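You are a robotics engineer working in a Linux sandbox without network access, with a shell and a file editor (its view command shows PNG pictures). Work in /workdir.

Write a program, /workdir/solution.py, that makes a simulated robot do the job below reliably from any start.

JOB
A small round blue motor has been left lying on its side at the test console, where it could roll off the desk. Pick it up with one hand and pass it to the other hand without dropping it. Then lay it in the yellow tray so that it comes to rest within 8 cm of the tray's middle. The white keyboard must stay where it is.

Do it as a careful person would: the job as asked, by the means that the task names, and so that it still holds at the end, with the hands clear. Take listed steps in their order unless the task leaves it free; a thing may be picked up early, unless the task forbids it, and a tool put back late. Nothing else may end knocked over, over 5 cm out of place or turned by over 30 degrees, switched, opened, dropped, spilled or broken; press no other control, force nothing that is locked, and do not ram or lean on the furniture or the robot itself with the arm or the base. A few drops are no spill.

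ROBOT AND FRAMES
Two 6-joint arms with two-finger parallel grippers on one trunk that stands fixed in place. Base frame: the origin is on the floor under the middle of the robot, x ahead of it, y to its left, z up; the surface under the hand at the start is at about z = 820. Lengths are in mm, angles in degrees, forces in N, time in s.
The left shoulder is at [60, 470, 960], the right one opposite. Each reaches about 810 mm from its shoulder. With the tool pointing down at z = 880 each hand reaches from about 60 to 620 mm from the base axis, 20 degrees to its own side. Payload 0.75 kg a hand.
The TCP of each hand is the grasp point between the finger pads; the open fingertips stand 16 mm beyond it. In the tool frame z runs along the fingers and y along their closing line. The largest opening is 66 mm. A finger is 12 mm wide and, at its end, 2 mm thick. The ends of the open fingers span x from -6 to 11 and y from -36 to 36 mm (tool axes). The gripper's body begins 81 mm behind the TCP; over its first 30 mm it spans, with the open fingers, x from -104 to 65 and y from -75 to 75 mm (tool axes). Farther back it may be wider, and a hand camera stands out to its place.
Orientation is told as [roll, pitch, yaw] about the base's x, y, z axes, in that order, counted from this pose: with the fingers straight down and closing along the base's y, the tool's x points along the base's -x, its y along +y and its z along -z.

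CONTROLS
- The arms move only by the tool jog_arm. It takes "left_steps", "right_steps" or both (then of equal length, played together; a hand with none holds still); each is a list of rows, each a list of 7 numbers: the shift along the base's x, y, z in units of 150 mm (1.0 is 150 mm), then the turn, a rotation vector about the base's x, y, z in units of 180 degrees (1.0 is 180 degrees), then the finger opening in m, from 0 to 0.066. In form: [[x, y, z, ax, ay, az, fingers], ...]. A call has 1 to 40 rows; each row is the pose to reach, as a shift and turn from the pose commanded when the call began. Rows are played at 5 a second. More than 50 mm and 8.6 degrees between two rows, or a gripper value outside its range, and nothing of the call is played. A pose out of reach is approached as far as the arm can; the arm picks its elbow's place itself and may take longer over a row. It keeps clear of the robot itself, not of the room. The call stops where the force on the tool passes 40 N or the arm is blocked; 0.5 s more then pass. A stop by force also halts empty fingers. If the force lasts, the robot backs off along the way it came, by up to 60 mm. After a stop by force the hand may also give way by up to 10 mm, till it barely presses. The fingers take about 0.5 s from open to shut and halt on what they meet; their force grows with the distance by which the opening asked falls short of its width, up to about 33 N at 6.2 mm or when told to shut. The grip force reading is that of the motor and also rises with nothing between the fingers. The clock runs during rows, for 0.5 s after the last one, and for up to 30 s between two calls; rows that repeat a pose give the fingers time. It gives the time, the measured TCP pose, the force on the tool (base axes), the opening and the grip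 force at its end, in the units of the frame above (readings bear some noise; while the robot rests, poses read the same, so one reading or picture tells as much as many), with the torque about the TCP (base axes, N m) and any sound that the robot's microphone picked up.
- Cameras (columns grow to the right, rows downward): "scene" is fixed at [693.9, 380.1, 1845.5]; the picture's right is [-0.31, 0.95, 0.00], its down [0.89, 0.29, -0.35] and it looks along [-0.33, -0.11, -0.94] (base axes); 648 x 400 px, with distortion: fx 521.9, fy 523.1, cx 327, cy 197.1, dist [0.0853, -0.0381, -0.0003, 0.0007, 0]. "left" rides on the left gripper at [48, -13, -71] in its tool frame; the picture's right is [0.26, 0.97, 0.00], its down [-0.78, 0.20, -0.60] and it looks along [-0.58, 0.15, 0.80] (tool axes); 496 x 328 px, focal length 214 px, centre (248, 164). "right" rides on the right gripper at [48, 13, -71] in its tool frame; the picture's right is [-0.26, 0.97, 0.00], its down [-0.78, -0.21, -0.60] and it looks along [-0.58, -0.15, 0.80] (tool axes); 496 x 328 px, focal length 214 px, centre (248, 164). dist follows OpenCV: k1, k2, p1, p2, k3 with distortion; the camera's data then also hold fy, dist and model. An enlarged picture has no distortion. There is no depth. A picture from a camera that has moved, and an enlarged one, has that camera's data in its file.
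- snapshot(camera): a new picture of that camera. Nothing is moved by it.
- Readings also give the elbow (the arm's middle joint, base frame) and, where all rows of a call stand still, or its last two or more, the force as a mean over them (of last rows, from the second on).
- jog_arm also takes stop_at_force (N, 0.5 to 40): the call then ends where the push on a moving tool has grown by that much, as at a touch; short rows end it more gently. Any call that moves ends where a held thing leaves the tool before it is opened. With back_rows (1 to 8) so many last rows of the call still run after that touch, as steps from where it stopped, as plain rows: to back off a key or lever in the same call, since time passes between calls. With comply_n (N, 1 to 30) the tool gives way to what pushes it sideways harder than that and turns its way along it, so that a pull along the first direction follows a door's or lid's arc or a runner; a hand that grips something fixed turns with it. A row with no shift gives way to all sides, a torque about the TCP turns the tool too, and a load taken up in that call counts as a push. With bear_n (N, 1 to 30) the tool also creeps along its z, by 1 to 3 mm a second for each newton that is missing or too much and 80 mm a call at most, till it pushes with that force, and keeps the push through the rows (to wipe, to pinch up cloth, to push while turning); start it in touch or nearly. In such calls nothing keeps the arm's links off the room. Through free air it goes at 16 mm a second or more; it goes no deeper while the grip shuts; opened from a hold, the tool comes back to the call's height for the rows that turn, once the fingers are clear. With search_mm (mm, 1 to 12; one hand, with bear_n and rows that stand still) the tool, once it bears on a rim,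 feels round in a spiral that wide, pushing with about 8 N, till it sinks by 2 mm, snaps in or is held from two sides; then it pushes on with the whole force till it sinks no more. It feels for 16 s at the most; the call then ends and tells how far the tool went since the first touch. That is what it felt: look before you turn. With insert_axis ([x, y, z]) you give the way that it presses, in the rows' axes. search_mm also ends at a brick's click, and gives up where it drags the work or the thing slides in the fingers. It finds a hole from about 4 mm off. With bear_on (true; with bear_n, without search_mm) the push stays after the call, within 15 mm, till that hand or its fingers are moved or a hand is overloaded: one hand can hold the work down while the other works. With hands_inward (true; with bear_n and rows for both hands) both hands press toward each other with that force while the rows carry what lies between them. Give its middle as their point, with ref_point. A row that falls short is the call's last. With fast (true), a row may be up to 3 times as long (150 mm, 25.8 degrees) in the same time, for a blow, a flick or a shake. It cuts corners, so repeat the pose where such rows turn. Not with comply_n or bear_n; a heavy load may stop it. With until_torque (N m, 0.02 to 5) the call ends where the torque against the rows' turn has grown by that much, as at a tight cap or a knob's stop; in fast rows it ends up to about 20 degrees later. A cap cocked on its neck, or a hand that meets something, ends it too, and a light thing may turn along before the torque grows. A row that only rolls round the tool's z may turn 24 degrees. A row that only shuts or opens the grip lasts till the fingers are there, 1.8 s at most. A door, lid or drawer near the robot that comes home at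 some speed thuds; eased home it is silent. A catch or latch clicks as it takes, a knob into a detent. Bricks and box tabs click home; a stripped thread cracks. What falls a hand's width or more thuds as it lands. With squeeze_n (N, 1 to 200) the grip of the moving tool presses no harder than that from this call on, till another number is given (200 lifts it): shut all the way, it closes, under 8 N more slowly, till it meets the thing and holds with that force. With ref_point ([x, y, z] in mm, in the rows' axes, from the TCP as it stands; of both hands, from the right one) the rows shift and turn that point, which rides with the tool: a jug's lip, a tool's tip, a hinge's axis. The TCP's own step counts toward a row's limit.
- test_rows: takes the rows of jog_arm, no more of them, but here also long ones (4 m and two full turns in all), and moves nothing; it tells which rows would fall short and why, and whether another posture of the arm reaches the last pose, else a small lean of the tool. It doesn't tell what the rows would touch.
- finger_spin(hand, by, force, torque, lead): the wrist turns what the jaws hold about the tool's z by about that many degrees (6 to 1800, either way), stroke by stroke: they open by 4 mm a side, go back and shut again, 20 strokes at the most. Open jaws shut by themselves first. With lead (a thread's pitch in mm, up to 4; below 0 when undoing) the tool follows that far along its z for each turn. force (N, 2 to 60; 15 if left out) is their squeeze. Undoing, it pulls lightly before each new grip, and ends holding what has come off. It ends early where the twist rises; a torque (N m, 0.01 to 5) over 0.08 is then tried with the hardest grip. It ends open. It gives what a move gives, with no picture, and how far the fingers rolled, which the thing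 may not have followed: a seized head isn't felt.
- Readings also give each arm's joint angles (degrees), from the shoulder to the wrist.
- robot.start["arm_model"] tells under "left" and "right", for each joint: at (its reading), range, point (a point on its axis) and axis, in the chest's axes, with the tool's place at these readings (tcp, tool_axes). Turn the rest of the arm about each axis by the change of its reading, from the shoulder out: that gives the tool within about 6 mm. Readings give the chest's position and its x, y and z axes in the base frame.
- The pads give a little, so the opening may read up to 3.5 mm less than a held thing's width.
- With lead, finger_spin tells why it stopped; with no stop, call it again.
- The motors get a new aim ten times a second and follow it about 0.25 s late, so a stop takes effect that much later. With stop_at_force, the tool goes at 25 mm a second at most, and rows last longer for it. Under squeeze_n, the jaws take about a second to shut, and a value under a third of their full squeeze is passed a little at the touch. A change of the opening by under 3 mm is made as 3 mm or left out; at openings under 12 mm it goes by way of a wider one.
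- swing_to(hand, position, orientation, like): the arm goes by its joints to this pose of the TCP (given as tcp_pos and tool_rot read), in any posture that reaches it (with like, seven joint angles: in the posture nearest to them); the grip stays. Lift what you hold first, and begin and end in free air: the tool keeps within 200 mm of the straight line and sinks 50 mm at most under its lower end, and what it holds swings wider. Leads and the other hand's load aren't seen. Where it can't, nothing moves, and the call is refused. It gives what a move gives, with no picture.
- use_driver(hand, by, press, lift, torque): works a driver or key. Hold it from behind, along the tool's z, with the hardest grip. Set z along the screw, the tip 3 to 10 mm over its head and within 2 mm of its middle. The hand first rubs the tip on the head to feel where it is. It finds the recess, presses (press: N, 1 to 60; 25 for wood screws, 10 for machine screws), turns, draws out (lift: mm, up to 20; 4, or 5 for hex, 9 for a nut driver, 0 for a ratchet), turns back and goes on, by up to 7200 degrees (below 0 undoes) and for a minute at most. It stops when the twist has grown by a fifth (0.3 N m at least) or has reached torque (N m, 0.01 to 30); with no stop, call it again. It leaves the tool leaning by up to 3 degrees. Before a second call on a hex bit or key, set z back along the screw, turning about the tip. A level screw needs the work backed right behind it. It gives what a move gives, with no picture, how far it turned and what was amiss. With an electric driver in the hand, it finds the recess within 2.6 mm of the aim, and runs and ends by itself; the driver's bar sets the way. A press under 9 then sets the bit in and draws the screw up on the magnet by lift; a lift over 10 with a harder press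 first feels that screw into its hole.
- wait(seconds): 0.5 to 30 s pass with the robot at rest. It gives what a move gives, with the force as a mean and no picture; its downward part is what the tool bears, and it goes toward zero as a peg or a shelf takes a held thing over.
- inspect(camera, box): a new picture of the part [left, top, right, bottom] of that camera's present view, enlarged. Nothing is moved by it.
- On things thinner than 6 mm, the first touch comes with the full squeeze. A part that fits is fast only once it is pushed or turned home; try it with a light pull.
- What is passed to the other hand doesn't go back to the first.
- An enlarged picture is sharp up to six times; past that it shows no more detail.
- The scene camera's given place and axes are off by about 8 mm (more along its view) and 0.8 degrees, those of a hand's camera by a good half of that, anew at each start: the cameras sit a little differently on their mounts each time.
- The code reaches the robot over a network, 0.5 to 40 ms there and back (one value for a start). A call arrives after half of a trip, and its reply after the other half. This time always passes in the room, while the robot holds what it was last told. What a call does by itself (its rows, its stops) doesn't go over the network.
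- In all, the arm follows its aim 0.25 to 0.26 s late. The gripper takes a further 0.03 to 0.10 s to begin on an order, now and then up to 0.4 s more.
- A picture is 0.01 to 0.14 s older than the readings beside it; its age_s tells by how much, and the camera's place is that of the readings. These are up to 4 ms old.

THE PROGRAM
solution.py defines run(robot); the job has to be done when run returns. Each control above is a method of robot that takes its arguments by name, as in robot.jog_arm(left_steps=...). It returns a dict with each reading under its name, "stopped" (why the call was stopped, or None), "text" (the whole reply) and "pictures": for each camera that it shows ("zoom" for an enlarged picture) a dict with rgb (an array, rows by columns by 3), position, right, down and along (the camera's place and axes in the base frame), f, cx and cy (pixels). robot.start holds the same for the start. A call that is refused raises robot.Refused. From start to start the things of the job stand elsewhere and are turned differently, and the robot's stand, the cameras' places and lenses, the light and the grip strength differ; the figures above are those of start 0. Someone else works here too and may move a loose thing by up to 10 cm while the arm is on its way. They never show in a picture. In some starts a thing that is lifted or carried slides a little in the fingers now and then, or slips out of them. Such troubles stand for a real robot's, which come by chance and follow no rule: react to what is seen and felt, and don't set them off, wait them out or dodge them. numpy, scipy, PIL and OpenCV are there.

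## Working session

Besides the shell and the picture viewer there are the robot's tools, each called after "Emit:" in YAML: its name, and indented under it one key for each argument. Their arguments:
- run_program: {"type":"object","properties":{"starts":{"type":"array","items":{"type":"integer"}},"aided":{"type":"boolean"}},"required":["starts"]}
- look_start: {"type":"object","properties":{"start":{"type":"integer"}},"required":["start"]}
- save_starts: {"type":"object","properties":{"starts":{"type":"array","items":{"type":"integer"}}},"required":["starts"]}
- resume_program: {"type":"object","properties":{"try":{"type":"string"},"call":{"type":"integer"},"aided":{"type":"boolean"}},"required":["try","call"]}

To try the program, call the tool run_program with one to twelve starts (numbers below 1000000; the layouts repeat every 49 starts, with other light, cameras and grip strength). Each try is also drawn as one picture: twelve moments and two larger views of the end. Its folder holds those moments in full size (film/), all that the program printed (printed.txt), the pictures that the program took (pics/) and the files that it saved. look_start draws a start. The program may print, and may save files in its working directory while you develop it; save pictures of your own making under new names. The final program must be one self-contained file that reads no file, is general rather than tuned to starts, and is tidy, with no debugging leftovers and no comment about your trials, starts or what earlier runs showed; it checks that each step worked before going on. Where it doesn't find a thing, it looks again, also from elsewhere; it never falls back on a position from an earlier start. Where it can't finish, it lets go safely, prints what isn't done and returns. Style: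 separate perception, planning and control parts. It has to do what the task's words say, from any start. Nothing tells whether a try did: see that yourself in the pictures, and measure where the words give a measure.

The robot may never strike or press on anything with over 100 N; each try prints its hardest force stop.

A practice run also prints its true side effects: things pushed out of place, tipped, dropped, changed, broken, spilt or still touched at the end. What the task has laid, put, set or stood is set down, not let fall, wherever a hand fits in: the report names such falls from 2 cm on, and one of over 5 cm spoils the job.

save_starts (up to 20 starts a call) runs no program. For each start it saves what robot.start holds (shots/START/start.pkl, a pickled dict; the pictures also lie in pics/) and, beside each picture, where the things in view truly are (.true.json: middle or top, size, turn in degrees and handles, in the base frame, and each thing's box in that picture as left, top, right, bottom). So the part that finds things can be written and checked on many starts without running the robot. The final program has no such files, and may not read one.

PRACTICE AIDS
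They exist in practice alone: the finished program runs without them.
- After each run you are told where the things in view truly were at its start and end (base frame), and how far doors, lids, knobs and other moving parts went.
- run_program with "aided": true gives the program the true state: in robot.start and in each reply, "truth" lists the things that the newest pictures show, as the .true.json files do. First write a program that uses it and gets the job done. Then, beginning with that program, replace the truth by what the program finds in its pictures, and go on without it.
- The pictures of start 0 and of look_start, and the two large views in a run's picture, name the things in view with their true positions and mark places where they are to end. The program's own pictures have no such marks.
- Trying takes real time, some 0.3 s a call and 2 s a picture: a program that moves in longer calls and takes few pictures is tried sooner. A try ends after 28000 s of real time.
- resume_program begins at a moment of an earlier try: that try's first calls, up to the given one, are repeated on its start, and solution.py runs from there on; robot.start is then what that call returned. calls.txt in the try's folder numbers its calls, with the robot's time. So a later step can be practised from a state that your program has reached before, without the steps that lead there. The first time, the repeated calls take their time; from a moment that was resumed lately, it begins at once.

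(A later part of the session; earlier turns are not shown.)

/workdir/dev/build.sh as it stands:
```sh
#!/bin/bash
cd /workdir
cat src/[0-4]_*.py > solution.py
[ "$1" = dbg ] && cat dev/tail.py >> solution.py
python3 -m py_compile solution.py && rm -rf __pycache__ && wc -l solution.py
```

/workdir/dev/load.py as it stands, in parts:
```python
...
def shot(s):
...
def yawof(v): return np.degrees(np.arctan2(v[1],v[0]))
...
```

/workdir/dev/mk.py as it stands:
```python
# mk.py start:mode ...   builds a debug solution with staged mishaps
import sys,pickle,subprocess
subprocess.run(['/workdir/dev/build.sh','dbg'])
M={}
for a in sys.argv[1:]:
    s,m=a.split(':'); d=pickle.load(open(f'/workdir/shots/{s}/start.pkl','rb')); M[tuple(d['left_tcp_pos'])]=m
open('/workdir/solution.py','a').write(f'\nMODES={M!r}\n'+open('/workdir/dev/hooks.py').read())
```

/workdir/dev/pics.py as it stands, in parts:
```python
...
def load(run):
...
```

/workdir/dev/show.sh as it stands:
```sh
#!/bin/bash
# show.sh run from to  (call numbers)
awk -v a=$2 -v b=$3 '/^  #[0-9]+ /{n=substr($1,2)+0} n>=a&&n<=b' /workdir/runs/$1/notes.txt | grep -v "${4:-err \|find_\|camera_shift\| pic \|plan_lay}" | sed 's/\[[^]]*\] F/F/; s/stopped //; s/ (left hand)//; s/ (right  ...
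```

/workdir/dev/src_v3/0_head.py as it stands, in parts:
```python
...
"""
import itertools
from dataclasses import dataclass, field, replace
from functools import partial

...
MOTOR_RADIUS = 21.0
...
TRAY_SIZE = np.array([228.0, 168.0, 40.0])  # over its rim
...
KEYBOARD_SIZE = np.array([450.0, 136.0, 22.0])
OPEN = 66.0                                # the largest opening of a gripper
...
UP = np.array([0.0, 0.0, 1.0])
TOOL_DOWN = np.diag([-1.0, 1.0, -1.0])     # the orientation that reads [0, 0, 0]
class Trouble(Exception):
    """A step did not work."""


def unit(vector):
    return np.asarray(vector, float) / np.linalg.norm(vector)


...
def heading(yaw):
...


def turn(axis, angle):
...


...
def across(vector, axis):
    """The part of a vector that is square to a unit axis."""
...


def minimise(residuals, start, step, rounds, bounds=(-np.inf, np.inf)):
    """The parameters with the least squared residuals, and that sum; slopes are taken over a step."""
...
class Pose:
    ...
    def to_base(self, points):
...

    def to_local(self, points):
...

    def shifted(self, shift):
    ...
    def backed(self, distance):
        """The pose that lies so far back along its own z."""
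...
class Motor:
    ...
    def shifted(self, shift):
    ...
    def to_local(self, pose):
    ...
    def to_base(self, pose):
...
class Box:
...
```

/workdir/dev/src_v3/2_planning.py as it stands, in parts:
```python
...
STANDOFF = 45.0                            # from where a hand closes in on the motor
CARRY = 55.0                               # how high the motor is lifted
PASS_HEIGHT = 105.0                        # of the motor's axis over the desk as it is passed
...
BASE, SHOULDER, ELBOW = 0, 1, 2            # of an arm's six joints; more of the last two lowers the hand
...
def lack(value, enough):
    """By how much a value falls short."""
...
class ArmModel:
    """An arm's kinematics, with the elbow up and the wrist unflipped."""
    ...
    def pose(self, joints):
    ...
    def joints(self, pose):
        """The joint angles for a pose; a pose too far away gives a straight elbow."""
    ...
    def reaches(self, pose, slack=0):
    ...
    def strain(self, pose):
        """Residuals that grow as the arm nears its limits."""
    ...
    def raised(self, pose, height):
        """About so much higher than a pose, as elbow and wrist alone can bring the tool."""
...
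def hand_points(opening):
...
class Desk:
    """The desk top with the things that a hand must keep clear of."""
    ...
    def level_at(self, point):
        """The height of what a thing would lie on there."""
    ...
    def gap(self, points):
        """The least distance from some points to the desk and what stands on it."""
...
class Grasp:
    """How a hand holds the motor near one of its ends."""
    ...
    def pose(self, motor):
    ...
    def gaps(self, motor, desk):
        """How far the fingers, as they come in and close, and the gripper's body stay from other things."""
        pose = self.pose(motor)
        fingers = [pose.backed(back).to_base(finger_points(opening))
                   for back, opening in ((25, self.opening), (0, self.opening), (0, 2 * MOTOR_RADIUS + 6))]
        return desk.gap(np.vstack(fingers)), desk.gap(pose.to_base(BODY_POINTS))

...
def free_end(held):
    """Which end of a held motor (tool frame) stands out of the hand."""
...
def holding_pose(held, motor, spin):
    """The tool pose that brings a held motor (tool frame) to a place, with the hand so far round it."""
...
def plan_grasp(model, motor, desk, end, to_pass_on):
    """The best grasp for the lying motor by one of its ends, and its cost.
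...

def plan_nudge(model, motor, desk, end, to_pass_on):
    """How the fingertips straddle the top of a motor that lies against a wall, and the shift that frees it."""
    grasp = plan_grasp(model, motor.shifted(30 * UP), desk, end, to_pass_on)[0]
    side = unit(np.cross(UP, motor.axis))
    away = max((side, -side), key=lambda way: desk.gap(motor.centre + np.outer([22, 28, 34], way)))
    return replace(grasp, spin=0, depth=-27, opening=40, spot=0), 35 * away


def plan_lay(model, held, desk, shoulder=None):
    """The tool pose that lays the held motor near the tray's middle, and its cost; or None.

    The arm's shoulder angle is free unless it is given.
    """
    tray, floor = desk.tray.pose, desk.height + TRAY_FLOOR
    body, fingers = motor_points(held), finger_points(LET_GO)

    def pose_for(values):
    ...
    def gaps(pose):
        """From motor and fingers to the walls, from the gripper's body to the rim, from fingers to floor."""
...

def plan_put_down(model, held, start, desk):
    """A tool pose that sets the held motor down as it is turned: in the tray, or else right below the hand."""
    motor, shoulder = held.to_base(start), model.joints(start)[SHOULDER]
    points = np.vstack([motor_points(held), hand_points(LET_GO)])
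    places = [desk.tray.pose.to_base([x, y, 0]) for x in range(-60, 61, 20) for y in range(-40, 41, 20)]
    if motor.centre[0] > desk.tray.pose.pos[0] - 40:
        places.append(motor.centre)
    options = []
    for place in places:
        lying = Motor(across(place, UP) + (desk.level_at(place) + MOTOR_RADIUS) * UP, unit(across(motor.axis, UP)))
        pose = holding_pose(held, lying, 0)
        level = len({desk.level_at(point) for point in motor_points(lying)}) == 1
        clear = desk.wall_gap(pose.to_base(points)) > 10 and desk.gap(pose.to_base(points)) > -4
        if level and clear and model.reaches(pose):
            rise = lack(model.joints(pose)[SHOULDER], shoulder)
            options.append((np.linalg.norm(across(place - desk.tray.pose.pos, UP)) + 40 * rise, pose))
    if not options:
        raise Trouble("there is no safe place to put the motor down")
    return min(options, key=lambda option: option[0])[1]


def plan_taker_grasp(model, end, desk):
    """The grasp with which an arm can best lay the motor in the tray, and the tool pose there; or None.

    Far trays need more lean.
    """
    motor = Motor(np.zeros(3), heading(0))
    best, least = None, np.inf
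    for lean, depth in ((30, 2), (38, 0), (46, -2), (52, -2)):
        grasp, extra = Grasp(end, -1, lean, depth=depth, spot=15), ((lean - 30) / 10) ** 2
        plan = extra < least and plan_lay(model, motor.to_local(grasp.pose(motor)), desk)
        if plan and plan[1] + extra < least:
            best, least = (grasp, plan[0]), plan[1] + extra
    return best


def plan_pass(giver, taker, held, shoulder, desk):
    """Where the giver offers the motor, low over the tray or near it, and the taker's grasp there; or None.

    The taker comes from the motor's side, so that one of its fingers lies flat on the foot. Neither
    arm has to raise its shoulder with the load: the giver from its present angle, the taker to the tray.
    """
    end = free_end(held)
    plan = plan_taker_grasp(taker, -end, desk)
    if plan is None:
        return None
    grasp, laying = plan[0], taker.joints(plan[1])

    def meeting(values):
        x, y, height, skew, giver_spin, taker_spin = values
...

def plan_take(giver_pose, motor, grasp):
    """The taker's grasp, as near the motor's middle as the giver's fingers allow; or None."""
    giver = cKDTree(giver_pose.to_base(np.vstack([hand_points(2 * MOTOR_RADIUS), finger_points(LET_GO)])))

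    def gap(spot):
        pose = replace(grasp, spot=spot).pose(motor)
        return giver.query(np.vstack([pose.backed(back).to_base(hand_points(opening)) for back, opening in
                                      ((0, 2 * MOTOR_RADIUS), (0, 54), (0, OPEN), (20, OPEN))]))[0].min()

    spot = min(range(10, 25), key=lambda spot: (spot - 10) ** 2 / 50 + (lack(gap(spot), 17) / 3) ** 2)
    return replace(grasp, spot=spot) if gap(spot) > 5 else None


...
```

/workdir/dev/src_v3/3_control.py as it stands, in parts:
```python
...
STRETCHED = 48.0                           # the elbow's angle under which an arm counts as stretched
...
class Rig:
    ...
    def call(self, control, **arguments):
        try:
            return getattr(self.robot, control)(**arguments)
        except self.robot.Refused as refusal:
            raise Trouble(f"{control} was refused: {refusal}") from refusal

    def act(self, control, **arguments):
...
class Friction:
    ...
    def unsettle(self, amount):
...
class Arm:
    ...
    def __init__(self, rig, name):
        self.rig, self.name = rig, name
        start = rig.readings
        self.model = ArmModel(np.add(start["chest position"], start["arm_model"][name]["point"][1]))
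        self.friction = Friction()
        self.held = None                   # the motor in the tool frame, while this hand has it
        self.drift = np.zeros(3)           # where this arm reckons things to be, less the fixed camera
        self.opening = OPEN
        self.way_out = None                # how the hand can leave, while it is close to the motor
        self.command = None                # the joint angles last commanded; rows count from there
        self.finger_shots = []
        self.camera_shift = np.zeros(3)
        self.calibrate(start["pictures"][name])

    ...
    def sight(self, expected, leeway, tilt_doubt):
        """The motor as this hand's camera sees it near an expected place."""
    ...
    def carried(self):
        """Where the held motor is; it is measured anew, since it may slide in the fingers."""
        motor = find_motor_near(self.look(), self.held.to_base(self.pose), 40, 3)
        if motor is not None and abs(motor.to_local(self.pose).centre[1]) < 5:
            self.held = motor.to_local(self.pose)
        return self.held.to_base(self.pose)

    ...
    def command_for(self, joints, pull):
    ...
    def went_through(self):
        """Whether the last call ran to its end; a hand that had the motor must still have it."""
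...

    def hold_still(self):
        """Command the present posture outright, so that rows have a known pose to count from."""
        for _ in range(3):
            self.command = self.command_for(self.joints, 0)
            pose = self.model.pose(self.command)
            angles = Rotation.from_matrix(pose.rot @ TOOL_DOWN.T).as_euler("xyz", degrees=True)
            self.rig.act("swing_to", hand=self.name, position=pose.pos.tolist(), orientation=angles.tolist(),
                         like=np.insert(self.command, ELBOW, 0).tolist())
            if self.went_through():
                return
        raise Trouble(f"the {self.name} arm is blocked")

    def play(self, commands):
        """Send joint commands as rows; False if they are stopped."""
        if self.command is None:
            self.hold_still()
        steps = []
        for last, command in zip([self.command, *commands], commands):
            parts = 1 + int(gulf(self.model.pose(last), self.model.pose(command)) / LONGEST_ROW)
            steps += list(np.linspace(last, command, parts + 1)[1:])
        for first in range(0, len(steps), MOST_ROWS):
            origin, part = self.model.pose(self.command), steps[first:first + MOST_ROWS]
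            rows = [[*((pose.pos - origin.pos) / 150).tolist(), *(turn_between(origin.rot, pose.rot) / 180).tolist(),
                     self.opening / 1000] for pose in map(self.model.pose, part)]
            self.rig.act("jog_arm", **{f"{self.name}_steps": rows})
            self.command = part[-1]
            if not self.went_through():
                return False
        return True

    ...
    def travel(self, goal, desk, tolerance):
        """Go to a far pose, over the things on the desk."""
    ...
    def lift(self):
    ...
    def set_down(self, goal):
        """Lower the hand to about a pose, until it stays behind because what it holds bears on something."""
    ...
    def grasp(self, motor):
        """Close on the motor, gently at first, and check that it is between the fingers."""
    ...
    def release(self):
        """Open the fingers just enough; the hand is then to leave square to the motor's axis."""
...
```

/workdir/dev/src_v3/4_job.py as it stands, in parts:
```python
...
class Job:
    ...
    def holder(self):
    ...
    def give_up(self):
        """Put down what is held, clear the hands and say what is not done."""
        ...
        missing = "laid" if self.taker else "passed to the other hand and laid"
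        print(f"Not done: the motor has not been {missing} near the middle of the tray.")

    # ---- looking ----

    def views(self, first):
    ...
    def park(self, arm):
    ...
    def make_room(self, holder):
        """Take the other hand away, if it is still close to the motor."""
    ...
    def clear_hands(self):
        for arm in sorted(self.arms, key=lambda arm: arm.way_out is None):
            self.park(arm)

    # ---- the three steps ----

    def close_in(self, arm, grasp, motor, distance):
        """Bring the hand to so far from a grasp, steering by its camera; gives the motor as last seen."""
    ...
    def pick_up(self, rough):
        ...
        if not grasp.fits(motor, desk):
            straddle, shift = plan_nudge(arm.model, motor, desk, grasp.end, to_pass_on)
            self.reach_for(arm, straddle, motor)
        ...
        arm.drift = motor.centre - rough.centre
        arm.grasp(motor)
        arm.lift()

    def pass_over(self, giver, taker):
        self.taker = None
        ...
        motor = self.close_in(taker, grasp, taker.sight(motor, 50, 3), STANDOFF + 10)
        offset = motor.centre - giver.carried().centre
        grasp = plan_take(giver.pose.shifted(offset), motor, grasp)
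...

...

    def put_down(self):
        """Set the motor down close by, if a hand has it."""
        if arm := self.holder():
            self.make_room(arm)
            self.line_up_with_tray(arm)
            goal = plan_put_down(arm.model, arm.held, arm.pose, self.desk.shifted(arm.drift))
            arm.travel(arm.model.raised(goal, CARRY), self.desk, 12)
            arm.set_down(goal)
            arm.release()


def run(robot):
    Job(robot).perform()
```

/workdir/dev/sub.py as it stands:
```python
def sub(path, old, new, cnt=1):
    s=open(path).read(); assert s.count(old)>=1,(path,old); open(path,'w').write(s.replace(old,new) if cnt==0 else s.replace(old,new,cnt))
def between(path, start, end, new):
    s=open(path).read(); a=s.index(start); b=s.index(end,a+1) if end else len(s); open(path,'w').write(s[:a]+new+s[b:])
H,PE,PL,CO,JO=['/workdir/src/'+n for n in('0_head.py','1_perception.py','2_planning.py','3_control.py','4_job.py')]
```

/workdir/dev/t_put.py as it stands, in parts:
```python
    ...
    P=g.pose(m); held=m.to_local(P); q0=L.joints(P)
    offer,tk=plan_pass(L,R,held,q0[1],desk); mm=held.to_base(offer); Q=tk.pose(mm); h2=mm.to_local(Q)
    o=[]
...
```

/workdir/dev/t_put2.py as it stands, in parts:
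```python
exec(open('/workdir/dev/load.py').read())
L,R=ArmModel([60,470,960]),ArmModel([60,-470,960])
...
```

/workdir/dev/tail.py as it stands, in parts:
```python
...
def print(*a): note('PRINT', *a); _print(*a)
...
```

```bash
cd /workdir && W=170 dev/show.sh 026_start4 28 75 "camera_shift\|plan_lay\|err \|find_tray\|find_key\|^ travel\|stand_clear" | head -90
```

```text
  #28 t54.6 r n10 [527.1,-69.6,964.8] F[7.5,2.2,1.5] w66.0 sh44.2 el56.1 
  #29 t56.4 r n6 [527.6,-69.,1000.2] F[-8.9,-5.,-2.8] w66.0 sh44.2 el49.1 
  #30 t61.7 r n24 [328.8,-399.6,1028.9] F[-4.6,-2.4,-4.7] w66.0 sh-14.9 el111.8 
SURVEY
  #31 pic s scene small [582.,-118.,847.] y175.0 t76 hold  [571.,-68.,840.] y176.0 t0
  find_lying_motor -> M([579.,-113.7,855.5] yaw174.8 tilt-0.1)
PICK_UP M([578.6,-115.3,849.] yaw174.8 tilt-0.1)
  plan_grasp -> (G(e1 a-5 s40 d-8.0 w56 sp18.0) 10565.63)
  plan_grasp -> (G(e-1 a45 s-40 d-8.0 w52 sp18.0) 717.56)
  plan_grasp -> (G(e1 a2 s-32 d1.6 w58 sp18.0) 307.32)
  plan_grasp -> (G(e-1 a19 s-7 d0.8 w64 sp18.0) 271.19)
  #32 t72.5 r n40 [528.7,-130.5,958.1] F[-19.1,-16.8,-4.] w66.0 sh44.3 el43.2 
  #33 t74.9 r n9 [531.3,-112.8,951.3] F[12.4,12.6,5.4] w66.0 sh47.3 el39.2 
  #34 pic s right small [582.,-118.,847.] y175.0 t76 hold  [571.,-68.,840.] y176.0 t0
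  find_motor_near -> M([591.1,-121.1,852.6] yaw172.2 tilt0.7)
  plan_grasp -> (G(e-1 a24 s-10 d0.4 w62 sp18.0) 275.17)
  plan_grasp -> (G(e-1 a26 s-2 d0.0 w66 sp18.0) 12.11)
  plan_nudge -> (G(e-1 a26 s0 d-27.0 w40 sp0) [4.7,34.7,-0.])
CLOSE_IN right G(e-1 a26 s0 d-27.0 w40 sp0) M([591.1,-121.1,852.6] yaw172.2 tilt0.7) 45.00
  #35 t78.5 r n12 [571.9,-119.6,918.4] F[-2.,-1.8,-1.8] w66.0 sh47.3 el46.5 
  #36 pic s right small [582.,-118.,847.] y175.0 t76 hold  [571.,-68.,840.] y176.0 t0
  find_motor_near -> M([590.9,-120.5,853.1] yaw172.1 tilt0.4)
  #37 t79.6 r n1 [572.5,-119.1,918.4] F[12.,10.3,3.2] w40.0 sh47.3 el46.6 
CLOSE_IN right G(e-1 a26 s0 d-27.0 w40 sp0) M([590.9,-120.5,853.1] yaw172.1 tilt0.4) 0
  #38 t82.3 r n11 [591.6,-120.2,882.4] F[-20.9,-17.7,-3.3] w40.0 sh53.3 el42.2 
  #39 t83.9 r n5 [591.8,-120.,880.2] F[2.,1.2,1.5] w40.0 sh53.3 el42.7 
  #40 pic s right small [582.,-118.,847.] y175.0 t76 hold  [571.,-68.,840.] y176.0 t0
  find_motor_near -> M([591.7,-121.2,852.2] yaw172.3 tilt0.4)
  #41 t86.6 r n10 [596.9,-87.5,883.3] F[2.6,3.,2.] w40.0 sh53.2 el44.0 
PRINT Trouble: the motor lay too close to a wall to be gripped.
CLEAR_HANDS
  #42 t89.1 r n10 [573.7,-83.1,930.4] F[-1.,-2.1,-0.4] w40.0 sh53.2 el33.8 
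  #43 t91.7 r n10 [573.7,-81.3,997.2] F[5.3,7.7,4.9] w66.0 sh53.1 el25.5 
  #44 t100.5 r n40 [342.9,-395.6,1030.6] F[14.,5.1,5.] w66.0 sh-12.2 el109.0 
  #45 t102.6 r n8 [328.8,-400.9,1027.4] F[-6.8,-1.7,-3.3] w66.0 sh-14.6 el111.9 
SURVEY
  #46 pic s scene small [586.,-114.,847.] y176.0 t76 hold  [571.,-68.,840.] y176.0 t0
  find_lying_motor -> M([583.1,-110.2,855.4] yaw176.0 tilt-0.3)
PICK_UP M([582.7,-111.8,849.] yaw176.0 tilt-0.3)
  plan_grasp -> (G(e1 a-5 s40 d-8.0 w63 sp18.0) 10216.96)
  plan_grasp -> (G(e-1 a30 s-40 d-8.0 w52 sp18.0) 1591.99)
  plan_grasp -> (G(e1 a-1 s-31 d-0.9 w64 sp18.0) 286.63)
  plan_grasp -> (G(e-1 a31 s-21 d-7.7 w65 sp18.0) 232.06)
  #47 t113.6 r n40 [518.5,-109.7,946.] F[-20.3,-23.1,-4.] w66.0 sh48.7 el41.9 
  #48 t116.1 r n10 [515.4,-87.1,936.2] F[5.9,7.7,1.6] w66.0 sh52.3 el37.8 
  #49 pic s right small [586.,-114.,847.] y176.0 t76 hold  [571.,-68.,840.] y176.0 t0
  find_motor_near -> M([594.6,-117.6,850.7] yaw173.7 tilt1.7)
  plan_grasp -> (G(e-1 a26 s-7 d-1.3 w65 sp18.0) 309.51)
  plan_grasp -> (G(e-1 a26 s-1 d-0.1 w66 sp18.0) 12.53)
  plan_nudge -> (G(e-1 a26 s0 d-27.0 w40 sp0) [3.8,34.8,-0.])
CLOSE_IN right G(e-1 a26 s0 d-27.0 w40 sp0) M([594.6,-117.6,850.7] yaw173.7 tilt1.7) 45.00
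  #50 t121.4 r n21 [576.8,-116.9,914.1] F[-14.,-12.1,-4.9] w66.0 sh49.6 el42.9 
  #51 pic s right small [586.,-114.,847.] y176.0 t76 hold  [571.,-68.,840.] y176.0 t0
  find_motor_near -> M([595.1,-117.2,853.2] yaw173.3 tilt1.4)
  #52 t122.5 r n1 [577.1,-116.,916.5] F[-16.7,-13.7,-4.9] w40.0 sh49.6 el42.4 
CLOSE_IN right G(e-1 a26 s0 d-27.0 w40 sp0) M([595.1,-117.2,853.2] yaw173.3 tilt1.4) 0
  #53 t125.2 r n11 [596.2,-117.5,880.2] F[-16.,-14.,-4.6] w40.0 sh55.4 el38.3 
  #54 pic s right small [586.,-114.,847.] y176.0 t76 hold  [571.,-68.,840.] y176.0 t0
  find_motor_near -> M([595.7,-117.4,852.1] yaw173.4 tilt1.2)
  #55 t127.8 r n10 [598.3,-81.6,882.5] F[15.7,13.9,2.5] w40.0 sh55.4 el39.6 
PRINT Trouble: the motor lay too close to a wall to be gripped.
CLEAR_HANDS
  #56 t130.4 r n10 [575.4,-78.5,931.] F[-13.,-12.7,-5.7] w40.0 sh55.4 el29.3 
  #57 t133.6 r n11 [576.7,-77.3,990.6] F[9.2,11.9,3.7] w66.0 sh55.1 el26.3 
  #58 t142.1 r n40 [343.2,-395.1,1034.5] F[14.4,4.9,4.9] w66.0 sh-12.6 el108.7 
  #59 t144.2 r n8 [330.1,-400.6,1031.9] F[1.3,2.3,3.8] w66.0 sh-15.0 el111.4 
SURVEY
  #60 pic s scene small [586.,-115.,847.] y176.0 t76 hold  [571.,-68.,840.] y176.0 t0
  find_lying_motor -> M([583.1,-111.3,855.3] yaw176.4 tilt-0.1)
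PICK_UP M([582.7,-112.8,849.] yaw176.4 tilt-0.1)
  plan_grasp -> (G(e1 a-5 s40 d-8.0 w63 sp18.0) 10288.84)
  plan_grasp -> (G(e-1 a30 s-40 d-8.0 w52 sp18.0) 1617.02)
  plan_grasp -> (G(e1 a-2 s-29 d-3.5 w58 sp18.0) 296.43)
  plan_grasp -> (G(e-1 a20 s-2 d0.1 w62 sp18.0) 302.79)
  #61 t151.3 r n21 [547.1,-176.4,936.9] F[-6.,-2.8,-3.3] w66.0 sh35.0 el66.2 
  #62 pic s right small [586.,-115.,847.] y176.0 t76 hold  [571.,-68.,840.] y176.0 t0
  find_motor_near -> M([592.3,-118.4,854.9] yaw167.2 tilt-3.4)
  plan_grasp -> (G(e1 a3 s-32 d1.2 w60 sp18.0) 333.42)
  plan_grasp -> (G(e1 a-5 s-20 d-8.0 w53 sp18.0) 50.18)
  plan_nudge -> (G(e1 a-5 s0 d-27.0 w40 sp0) [7.7,34.1,-0.])
PRINT Trouble: the right hand cannot reach the motor.
CLEAR_HANDS
  #63 t154.3 r n8 [547.6,-176.4,998.7] F[17.9,7.1,5.8] w66.0 sh35.0 el54.1 
  #64 t158.8 r n20 [329.8,-399.2,1031.6] F[1.4,-0.2,3.] w66.0 sh-14.9 el111.3 
SURVEY
  #65 pic s scene small [586.,-115.,847.] y176.0 t76 hold  [571.,-68.,840.] y176.0 t0
  find_lying_motor -> M([583.,-111.2,855.4] yaw176.3 tilt-0.1)
PICK_UP M([582.7,-112.7,849.] yaw176.3 tilt-0.1)
  plan_grasp -> (G(e1 a-5 s40 d-8.0 w59 sp18.0) 10327.89)
  plan_grasp -> (G(e-1 a30 s-40 d-8.0 w52 sp18.0) 1613.15)
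```

```bash
cd /workdir && cat > /tmp/e.py <<'E'
import sys; sys.path.insert(0,'/workdir/dev')
from sub import *
between(PL,'def plan_nudge(','def plan_lay(','''def plan_nudge(model, motor, desk, grasp):
    """How the fingertips straddle the shaft of a motor that lies against a wall, and the shift that swings it free.

    The hand stays turned about as it is for a grasp.
    """
    def cost(straddle):
        fingers, body = straddle.gaps(motor, desk)
        return np.sum(np.square([lack(fingers, 5), lack(body, 15) / 3, *model.strain(straddle.pose(motor))]))

    side = unit(np.cross(UP, motor.axis))
    away = max((1, -1), key=lambda way: desk.gap(motor.centre + np.outer([22, 28, 34], way * side)))
    straddles = [Grasp(-1, -grasp.end * grasp.camera, lean, 20 * away, depth=-5, opening=20, spot=48 + lean / 5)
                 for lean in (20, 30, 10, 0)]
    return min(straddles, key=cost), 45 * away * side


''')
sub(PL,'''((25, self.opening), (0, self.opening), (0, 2 * MOTOR_RADIUS + 6))]''','''((25, self.opening), (0, self.opening), (0, 0.8 * self.opening))]''')
between(PL,'def plan_put_down(','def plan_taker_grasp(','''def plan_put_down(model, held, start, desk):
    """The tool pose that sets the held motor down in the tray or, if that is out of reach, right below the hand."""
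    if plan := plan_lay(model, held, desk):
        return plan[0]
    motor = held.to_base(start)
    centre = across(motor.centre, UP) + (desk.level_at(motor.centre) + MOTOR_RADIUS) * UP
    return holding_pose(held, Motor(centre, unit(across(motor.axis, UP))), 0)


''')
sub(PL,'def plan_pass(giver, taker, held, shoulder, desk):','def plan_pass(giver, taker, held, mismatch, shoulder, desk):')
sub(PL,'''    arm has to raise its shoulder with the load: the giver from its present angle, the taker to the tray.
''','''    arm has to raise its shoulder with the load: the giver from its present angle, the taker to the tray.
''')
E
sed -n '/^def plan_pass/,/^def plan_take/p' src/2_planning.py | head -5
```

```text
def plan_pass(giver, taker, held, shoulder, desk):
    """Where the giver offers the motor, low over the tray or near it, and the taker's grasp there; or None.

    The taker comes from the motor's side, so that one of its fingers lies flat on the foot. Neither
    arm has to raise its shoulder with the load: the giver from its present angle, the taker to the tray.
```

```bash
cd /workdir && cat >> /tmp/e.py <<'E'
sub(PL,'held, mismatch, shoulder, desk):','held, seen, shoulder, desk):')
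between(PL,'''    The taker comes from the motor's side''','''def plan_take(''','''    The motor is given in the giver's tool frame, as the giver holds it and as the taker sees it. The taker
    comes from the motor's side, so that one of its fingers lies flat on the foot. Neither arm has to
    raise its shoulder with the load: the giver from its present angle, the taker to the tray.
    """
    end = free_end(held)
    plan = plan_taker_grasp(taker, -end, desk)
    if plan is None:
        return None
    grasp, laying = plan[0], taker.joints(plan[1])

    def meeting(values):
        x, y, height, skew, giver_spin, taker_spin = values
        place = Motor(np.array([x, y, desk.height + height]), end * heading(180 + giver.side * skew))
        offer = holding_pose(held, place, end * giver.side * giver_spin)
        take = replace(grasp, spin=giver.side * taker_spin)
        return offer, take, take.pose(seen.to_base(offer))

    def residuals(values):
        x, y, height, skew, giver_spin, taker_spin = values
        offer, take, taking = meeting(values)
        hands = offer, take.pose(held.to_base(offer))
        ways = [unit(across(pose.rot[:, 2], offer.rot @ held.axis)) for pose in hands]
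        apart = np.degrees(np.arccos(ways[0] @ ways[1]))
        gap = min(desk.gap(pose.to_base(hand_points(OPEN))) for pose in hands)
        giving, getting = giver.joints(offer), taker.joints(taking)
        still_to_sink = laying[SHOULDER] - getting[SHOULDER]
        return np.array([*([x, y] - desk.tray.pose.pos[:2]) / 50, (height - PASS_HEIGHT) / 5, (skew - 30) / 12,
                         (giver_spin - apart / 2) / 8, (taker_spin - 90) / 2, lack(apart, 86), lack(gap, 35) / 4,
                         lack(giving[SHOULDER], shoulder) / 0.5, lack(giving[ELBOW], 55) / 12,
                         lack(still_to_sink, 2), still_to_sink / 5, lack(getting[ELBOW], 57) / 2,
                         *giver.strain(offer), *taker.strain(taking), *taker.strain(taking.backed(100))])

    offer, take, taking = meeting(minimise(residuals, [500, 0, PASS_HEIGHT, 30, 45, 90], 0.25, 30)[0])
    return (offer, take) if giver.reaches(offer) and taker.reaches(taking) else None


''')
# control
between(CO,'    def hold_still(self):','    def play(','''    def hold_still(self):
        """Command the present posture outright, so that rows have a known pose to count from."""
        for _ in range(3):
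            self.command = self.command_for(self.joints, 0)
            pose = self.model.pose(self.command)
            angles = Rotation.from_matrix(pose.rot @ TOOL_DOWN.T).as_euler("xyz", degrees=True)
            with suppress(Refusal):        # close to the other hand; the posture is then the best guess
                self.rig.act("swing_to", hand=self.name, position=pose.pos.tolist(), orientation=angles.tolist(),
                             like=np.insert(self.command, ELBOW, 0).tolist())
                if not self.went_through():
                    continue
            return
        raise Trouble(f"the {self.name} arm is blocked")

''')
sub(CO,'raise Trouble(f"{control} was refused: {refusal}") from refusal','raise Refusal(f"{control} was refused: {refusal}") from refusal')
sub(H,'''    """A step did not work."""
''','''    """A step did not work."""


class Refusal(Trouble):
    """The robot did not take a call."""
''')
sub(H,'import itertools\n','import itertools\nfrom contextlib import suppress\n')
sub(CO,'''        self.drift = np.zeros(3) ''','''        self.took_at = None                # the tool's pose as it took the motor off something
        self.drift = np.zeros(3) ''')
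sub(CO,'''        self.held = motor.to_local(self.pose)
        self.friction.unsettle(0.2''','''        self.held, self.took_at = motor.to_local(self.pose), None
        self.friction.unsettle(0.2''')
# job
sub(JO,'''        arm.grasp(motor)
        arm.lift()
''','''        arm.grasp(motor)
        arm.took_at = arm.pose
        arm.lift()
''')
sub(JO,'plan_nudge(arm.model, motor, desk, grasp.end, to_pass_on)','plan_nudge(arm.model, motor, desk, grasp)')
between(JO,'    def pass_over(self','        offset = motor.centre','''    def meet(self, giver, taker):
        """Bring the hands near each other; gives the taker's grasp and the motor as the taker sees it.

        The arms do not quite agree on where things are; the place is changed if that would stretch the taker.
        """
        seen = giver.carried().to_local(giver.pose)
        for _ in range(2):
            desk = self.desk.shifted(giver.drift)
            plan = plan_pass(giver.model, taker.model, giver.held, seen, giver.joints[SHOULDER], desk)
            if plan is None:
                self.put_down()
                raise Trouble("there is no place to pass the motor")
            offer, grasp = plan
            giver.travel(offer, self.desk, 10)
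            expected = seen.to_base(giver.pose)
            taker.travel(grasp.pose(expected).backed(100), self.desk, 12)
            motor = taker.sight(expected, 60, 3)
            seen = motor.to_local(giver.pose)
            if taker.model.joints(grasp.pose(motor))[ELBOW] > STRETCHED - 8:
                break
        return grasp, motor

    def pass_over(self, giver, taker):
        self.taker = None
        self.make_room(giver)
        grasp, motor = self.meet(giver, taker)
        motor = self.close_in(taker, grasp, motor, STANDOFF + 10)
''')
between(JO,'    def put_down(self','def run(','''    def put_down(self):
        """Set the motor down, if a hand has it: back where that hand took it, or else close by."""
        if arm := self.holder():
            self.make_room(arm)
            goal = arm.took_at or plan_put_down(arm.model, arm.held, arm.pose, self.desk.shifted(arm.drift))
            arm.travel(arm.model.raised(goal, CARRY), self.desk, 12)
            arm.set_down(goal)
            arm.release()


''')
sub(JO,'''        for arm in sorted(self.arms, key=lambda arm: arm.way_out is None):
            self.park(arm)
''','''        for arm in sorted(self.arms, key=lambda arm: arm.way_out is None):
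            if not arm.held:
                self.park(arm)
''')
sub(JO,'''        print(f"Not done: the motor has not been {missing} near the middle of the tray.")
''','''        print(f"Not done: the motor has not been {missing} near the middle of the tray.")
        if arm := self.holder():
            print(f"It could not be set down safely and is still in the {arm.name} hand.")
''')
E
python3 /tmp/e.py && dev/build.sh && sed -i 's/plan_pass(L,R,held,q0\[1\]/plan_pass(L,R,held,held,q0[1]/' dev/t_plan.py dev/t_put.py && cat > dev/t_re.py <<'E'
exec(open('/workdir/dev/load.py').read())
L,R=ArmModel([60,470,960]),ArmModel([60,-470,960])
se=lambda q:f"{q[1]:.0f}/{q[2]:.0f}"
for s in map(int,sys.argv[1:]) if sys.argv[1:] else range(0,39,2):
    d,T=shot(s); t0=time.time()
    bx=lambda n,sz:Box(Pose(np.array([*T[n]['centre'][:2],820.]),turn(UP,T[n]['yaw'])),sz)
    desk=Desk(bx('hold tray',TRAY_SIZE),bx('keyboard',KEYBOARD_SIZE)); m=Motor(np.array(T['small motor']['centre'])+[0,9,0],np.array([0,-1.,0]))
    g=min((plan_grasp(L,m,desk,e,True) for e in(1,-1)),key=lambda p:p[1])[0]
    P=g.pose(m); held=m.to_local(P); q0=L.joints(P)
    offer,tk=plan_pass(L,R,held,held,q0[1],desk); mm=held.to_base(offer)
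    ms=Motor(mm.centre+[25,2,26],unit(mm.axis+0.12*UP),mm.top); seen=ms.to_local(offer)
    p=plan_pass(L,R,held,seen,L.joints(offer)[1],desk)
    print(s,'L',se(L.joints(offer)),'R',se(R.joints(tk.pose(mm))),'->',se(R.joints(tk.pose(ms))),'|',p and (se(L.joints(p[0])),se(R.joints(p[1].pose(seen.to_base(p[0])))),(held.to_base(p[0]).centre-mm.centre).round(),round(yawof(held.to_base(p[0]).axis)-yawof(mm.axis))))
E
python3 dev/t_re.py 23 3 7 8 25 35 33 0 1 2 13 16
```

```text
1473 solution.py
23 L 47/55 R 49/57 -> 60/27 | ('47/54', '45/56', array([-25., -16.,   0.]), -5)
3 L 50/50 R 51/56 -> 60/29 | ('50/50', '46/56', array([-23., -18.,   1.]), -6)
7 L 56/44 R 51/56 -> 60/29 | ('56/44', '46/55', array([-23., -22.,  -1.]), -4)
8 L 55/44 R 50/56 -> 61/26 | ('54/44', '46/56', array([-25., -18.,   0.]), -5)
25 L 54/45 R 51/56 -> 61/28 | ('54/45', '46/55', array([-22., -26.,   0.]), -4)
35 L 59/39 R 51/56 -> 61/28 | ('59/40', '46/56', array([-29.,  10.,   1.]), -10)
33 L 59/39 R 50/57 -> 61/29 | ('59/42', '45/56', array([-22., -33.,   1.]), -2)
0 L 53/46 R 40/69 -> 48/48 | ('53/46', '41/60', array([-17.,   2.,   1.]), -6)
1 L 48/53 R 49/56 -> 60/27 | ('48/52', '46/56', array([-25., -19.,  -0.]), -3)
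2 L 50/50 R 49/57 -> 61/25 | ('50/50', '45/56', array([-26., -11.,  -1.]), -6)
13 L 56/44 R 50/56 -> 62/25 | ('55/42', '46/55', array([-27., -17.,   1.]), -4)
16 L 56/42 R 49/57 -> 60/27 | ('55/42', '44/56', array([-23., -35.,   1.]), -2)
```

```bash
cd /workdir && python3 dev/mk.py 23:none 26:giveup/L 4:slipP 28:putdown 29:giveup/R
```

```text
1541 solution.py
```

Emit:
run_program:
  starts: [23,26,4,28,29]
  aided: true

```text
start 23: the program ran to its end; ended at 101 s after 64 calls; force stops 0; side effects: none; picture: runs/027_start23/film.png
truly, at the start (base frame, mm): small motor middle [550.0, 234.0, 863.0], turned -90.0 degrees; hold tray middle [515.0, 26.0, 840.0], turned -1.0 degrees; keyboard middle [571.0, 380.0, 833.0], turned -94.0 degrees; blue pliers handle middle [412.0, -277.0, 828.0], turned to 0.0 degrees (shut 0.0, open 16.0); crimping pliers middle [434.0, -253.0, 828.0], turned 82.0 degrees; enter key middle [549.0, 323.0, 841.0], slid to -0.0 (shut 0.0, open 4.0)
truly, at the end (base frame, mm): small motor middle [510.0, 32.0, 847.0], turned -125.0 degrees; hold tray middle [517.0, 32.0, 840.0], turned -1.0 degrees; keyboard middle [571.0, 380.0, 833.0], turned -94.0 degrees; enter key middle [549.0, 323.0, 841.0], slid to -0.0 (shut 0.0, open 4.0); console emergency stop middle [854.0, 285.0, 915.0], slid to 0.0 (shut 0.0, open 8.0); console enable switch middle [861.0, 590.0, 903.0], turned to 90.0 degrees (shut 0.0, open 90.0); monitor middle [1050.0, 317.0, 1152.0], turned -90.0 degrees; crimping pliers middle [434.0, -253.0, 828.0], turned 82.0 degrees; blue pliers handle middle [412.0, -277.0, 828.0], turned to 0.0 degrees (shut 0.0, open 16.0)
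truly, parts that move: blue pliers handle turns from 0 (shut) to 16 (open) degrees: 0 at the start, 0 to 0 on the way, 0 at the end; enter key slides from 0 (shut) to 4 (open) mm: -0 at the start, -0 to -0 on the way, -0 at the end; console emergency stop slides from 0 (shut) to 8 (open) mm: 0 at the start, 0 to 0 on the way, 0 at the end; stop button slides from 0 (shut) to 4 (open) mm: -0 at the start, -0 to -0 on the way, -0 at the end; start button slides from 0 (shut) to 4 (open) mm: -0 at the start, -0 to -0 on the way, -0 at the end; faster button slides from 0 (shut) to 4 (open) mm: -0 at the start, -0 to -0 on the way, -0 at the end; slower button slides from 0 (shut) to 4 (open) mm: -0 at the start, -0 to -0 on the way, -0 at the end; console enable switch turns from 0 (shut) to 90 (open) degrees: 90 at the start, 90 to 90 on the way, 90 at the end
MODE ['none']
The motor lies 7 mm from the tray's middle.
Done: the motor has been picked up, passed and laid in the tray.

start 26: the program ran to its end; ended at 166 s after 83 calls; force stops 0; side effects: none; picture: runs/027_start26/film.png
truly, at the start (base frame, mm): small motor middle [538.0, 234.0, 863.0], turned -90.0 degrees; hold tray middle [445.0, -8.0, 840.0], turned -93.0 degrees; keyboard middle [559.0, 380.0, 833.0], turned -94.0 degrees; mouse middle [399.0, 670.0, 836.0], turned -90.0 degrees; crimping pliers middle [422.0, -253.0, 828.0], turned 82.0 degrees; blue pliers handle middle [400.0, -277.0, 828.0], turned to 0.0 degrees (shut 0.0, open 16.0)
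truly, at the end (base frame, mm): small motor middle [539.0, 232.0, 863.0], turned -90.0 degrees; hold tray middle [445.0, -8.0, 840.0], turned -93.0 degrees; keyboard middle [559.0, 380.0, 833.0], turned -94.0 degrees; blue pliers handle middle [400.0, -277.0, 828.0], turned to 0.0 degrees (shut 0.0, open 16.0); crimping pliers middle [422.0, -253.0, 828.0], turned 82.0 degrees; enter key middle [537.0, 323.0, 841.0], slid to -0.0 (shut 0.0, open 4.0); mouse middle [399.0, 670.0, 836.0], turned -90.0 degrees; signal lead middle [721.0, -271.0, 851.0]
truly, parts that move: blue pliers handle turns from 0 (shut) to 16 (open) degrees: 0 at the start, 0 to 0 on the way, 0 at the end; enter key slides from 0 (shut) to 4 (open) mm: -0 at the start, -0 to -0 on the way, -0 at the end; console emergency stop slides from 0 (shut) to 8 (open) mm: 0 at the start, 0 to 0 on the way, 0 at the end; stop button slides from 0 (shut) to 4 (open) mm: -0 at the start, -0 to -0 on the way, -0 at the end
MODE ['giveup', 'L']
Trouble: staged.
Trouble: staged.
Trouble: staged.
Trouble: staged.
Trouble: staged.
Trouble: staged.
Not done: the motor has not been passed to the other hand and laid near the middle of the tray.

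start 4: the program ran to its end; ended at 229 s after 114 calls; force stops 0; side effects: none; picture: runs/027_start4/film.png
truly, at the start (base frame, mm): small motor middle [649.0, 184.0, 863.0], turned -90.0 degrees; hold tray middle [570.0, -62.0, 840.0], turned 176.0 degrees; keyboard middle [670.0, 330.0, 833.0], turned -94.0 degrees; mouse middle [510.0, 620.0, 836.0], turned -90.0 degrees; blue pliers handle middle [511.0, -327.0, 828.0], turned to 0.0 degrees (shut 0.0, open 16.0); crimping pliers middle [533.0, -303.0, 828.0], turned 82.0 degrees
truly, at the end (base frame, mm): small motor middle [562.0, -96.0, 847.0], turned -34.0 degrees; hold tray middle [569.0, -67.0, 840.0], turned 176.0 degrees; keyboard middle [670.0, 330.0, 833.0], turned -94.0 degrees; signal lead middle [771.0, -321.0, 851.0]; crimping pliers middle [533.0, -303.0, 828.0], turned 82.0 degrees; blue pliers handle middle [511.0, -327.0, 828.0], turned to 0.0 degrees (shut 0.0, open 16.0)
truly, parts that move: blue pliers handle turns from 0 (shut) to 16 (open) degrees: 0 at the start, 0 to 0 on the way, 0 at the end; enter key slides from 0 (shut) to 4 (open) mm: -0 at the start, -0 to -0 on the way, -0 at the end; console emergency stop slides from 0 (shut) to 8 (open) mm: 0 at the start, 0 to 0 on the way, 0 at the end
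MODE ['slipP']
Trouble: the right hand does not see the motor where it should be.
Trouble: the motor slipped out of the left hand.
Trouble: the motor lay too close to a wall to be gripped.
The motor lies 31 mm from the tray's middle.
Done: the motor has been picked up, passed and laid in the tray.

start 28: the program ran to its end; ended at 168 s after 90 calls; force stops 0; side effects: none; picture: runs/027_start28/film.png
truly, at the start (base frame, mm): small motor middle [539.0, 234.0, 863.0], turned -90.0 degrees; hold tray middle [506.0, -30.0, 840.0], turned -176.0 degrees; keyboard middle [560.0, 380.0, 833.0], turned -94.0 degrees; mouse middle [400.0, 670.0, 836.0], turned -90.0 degrees; blue pliers handle middle [401.0, -277.0, 828.0], turned to 0.0 degrees (shut 0.0, open 16.0); crimping pliers middle [423.0, -253.0, 828.0], turned 82.0 degrees
truly, at the end (base frame, mm): small motor middle [507.0, -30.0, 847.0], turned -178.0 degrees; hold tray middle [506.0, -30.0, 840.0], turned -176.0 degrees; keyboard middle [560.0, 380.0, 833.0], turned -94.0 degrees; console emergency stop middle [854.0, 285.0, 915.0], slid to 0.0 (shut 0.0, open 8.0); enter key middle [538.0, 323.0, 841.0], slid to -0.0 (shut 0.0, open 4.0); stop button middle [864.0, 350.0, 896.0], slid to -0.0 (shut 0.0, open 4.0); crimping pliers middle [423.0, -253.0, 828.0], turned 82.0 degrees; blue pliers handle middle [401.0, -277.0, 828.0], turned to 0.0 degrees (shut 0.0, open 16.0); monitor middle [1050.0, 318.0, 1152.0], turned -90.0 degrees
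truly, parts that move: blue pliers handle turns from 0 (shut) to 16 (open) degrees: 0 at the start, 0 to 0 on the way, 0 at the end; enter key slides from 0 (shut) to 4 (open) mm: -0 at the start, -0 to -0 on the way, -0 at the end; faster button slides from 0 (shut) to 4 (open) mm: -0 at the start, -0 to -0 on the way, -0 at the end; slower button slides from 0 (shut) to 4 (open) mm: -0 at the start, -0 to -0 on the way, -0 at the end; console emergency stop slides from 0 (shut) to 8 (open) mm: 0 at the start, 0 to 0 on the way, 0 at the end; stop button slides from 0 (shut) to 4 (open) mm: -0 at the start, -0 to -0 on the way, -0 at the end; start button slides from 0 (shut) to 4 (open) mm: -0 at the start, -0 to -0 on the way, -0 at the end; console enable switch turns from 0 (shut) to 90 (open) degrees: 90 at the start, 90 to 90 on the way, 90 at the end
MODE ['putdown']
Trouble: there is no room on the motor for the second hand.
The motor lies 3 mm from the tray's middle.
Done: the motor has been picked up, passed and laid in the tray.

start 29: the program ran to its end; ended at 95 s after 62 calls; force stops 0; side effects: none; picture: runs/027_start29/film.png
truly, at the start (base frame, mm): small motor middle [538.0, 284.0, 863.0], turned -90.0 degrees; hold tray middle [503.0, 16.0, 840.0], turned 179.0 degrees; keyboard middle [559.0, 430.0, 833.0], turned -94.0 degrees; crimping pliers middle [422.0, -203.0, 828.0], turned 82.0 degrees; blue pliers handle middle [400.0, -227.0, 828.0], turned to 0.0 degrees (shut 0.0, open 16.0); mouse middle [399.0, 720.0, 836.0], turned -90.0 degrees; signal lead middle [721.0, -221.0, 851.0]
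truly, at the end (base frame, mm): small motor middle [501.0, 21.0, 847.0], turned -132.0 degrees; hold tray middle [503.0, 16.0, 840.0], turned 179.0 degrees; keyboard middle [559.0, 430.0, 833.0], turned -94.0 degrees; blue pliers handle middle [400.0, -227.0, 828.0], turned to 0.0 degrees (shut 0.0, open 16.0); enter key middle [537.0, 373.0, 841.0], slid to -0.0 (shut 0.0, open 4.0); crimping pliers middle [422.0, -203.0, 828.0], turned 82.0 degrees; mouse middle [399.0, 720.0, 836.0], turned -90.0 degrees
truly, parts that move: blue pliers handle turns from 0 (shut) to 16 (open) degrees: 0 at the start, 0 to 0 on the way, 0 at the end; enter key slides from 0 (shut) to 4 (open) mm: -0 at the start, -0 to -0 on the way, -0 at the end; slower button slides from 0 (shut) to 4 (open) mm: -0 at the start, -0 to -0 on the way, -0 at the end; console emergency stop slides from 0 (shut) to 8 (open) mm: 0 at the start, 0 to 0 on the way, 0 at the end; start button slides from 0 (shut) to 4 (open) mm: -0 at the start, -0 to -0 on the way, -0 at the end; console enable switch turns from 0 (shut) to 90 (open) degrees: 90 at the start, 90 to 90 on the way, 90 at the end; faster button slides from 0 (shut) to 4 (open) mm: -0 at the start, -0 to -0 on the way, -0 at the end
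MODE ['giveup', 'R']
Trouble: staged.
Trouble: staged.
Trouble: staged.
Trouble: staged.
Trouble: staged.
Trouble: staged.
Not done: the motor has not been laid near the middle of the tray.
```

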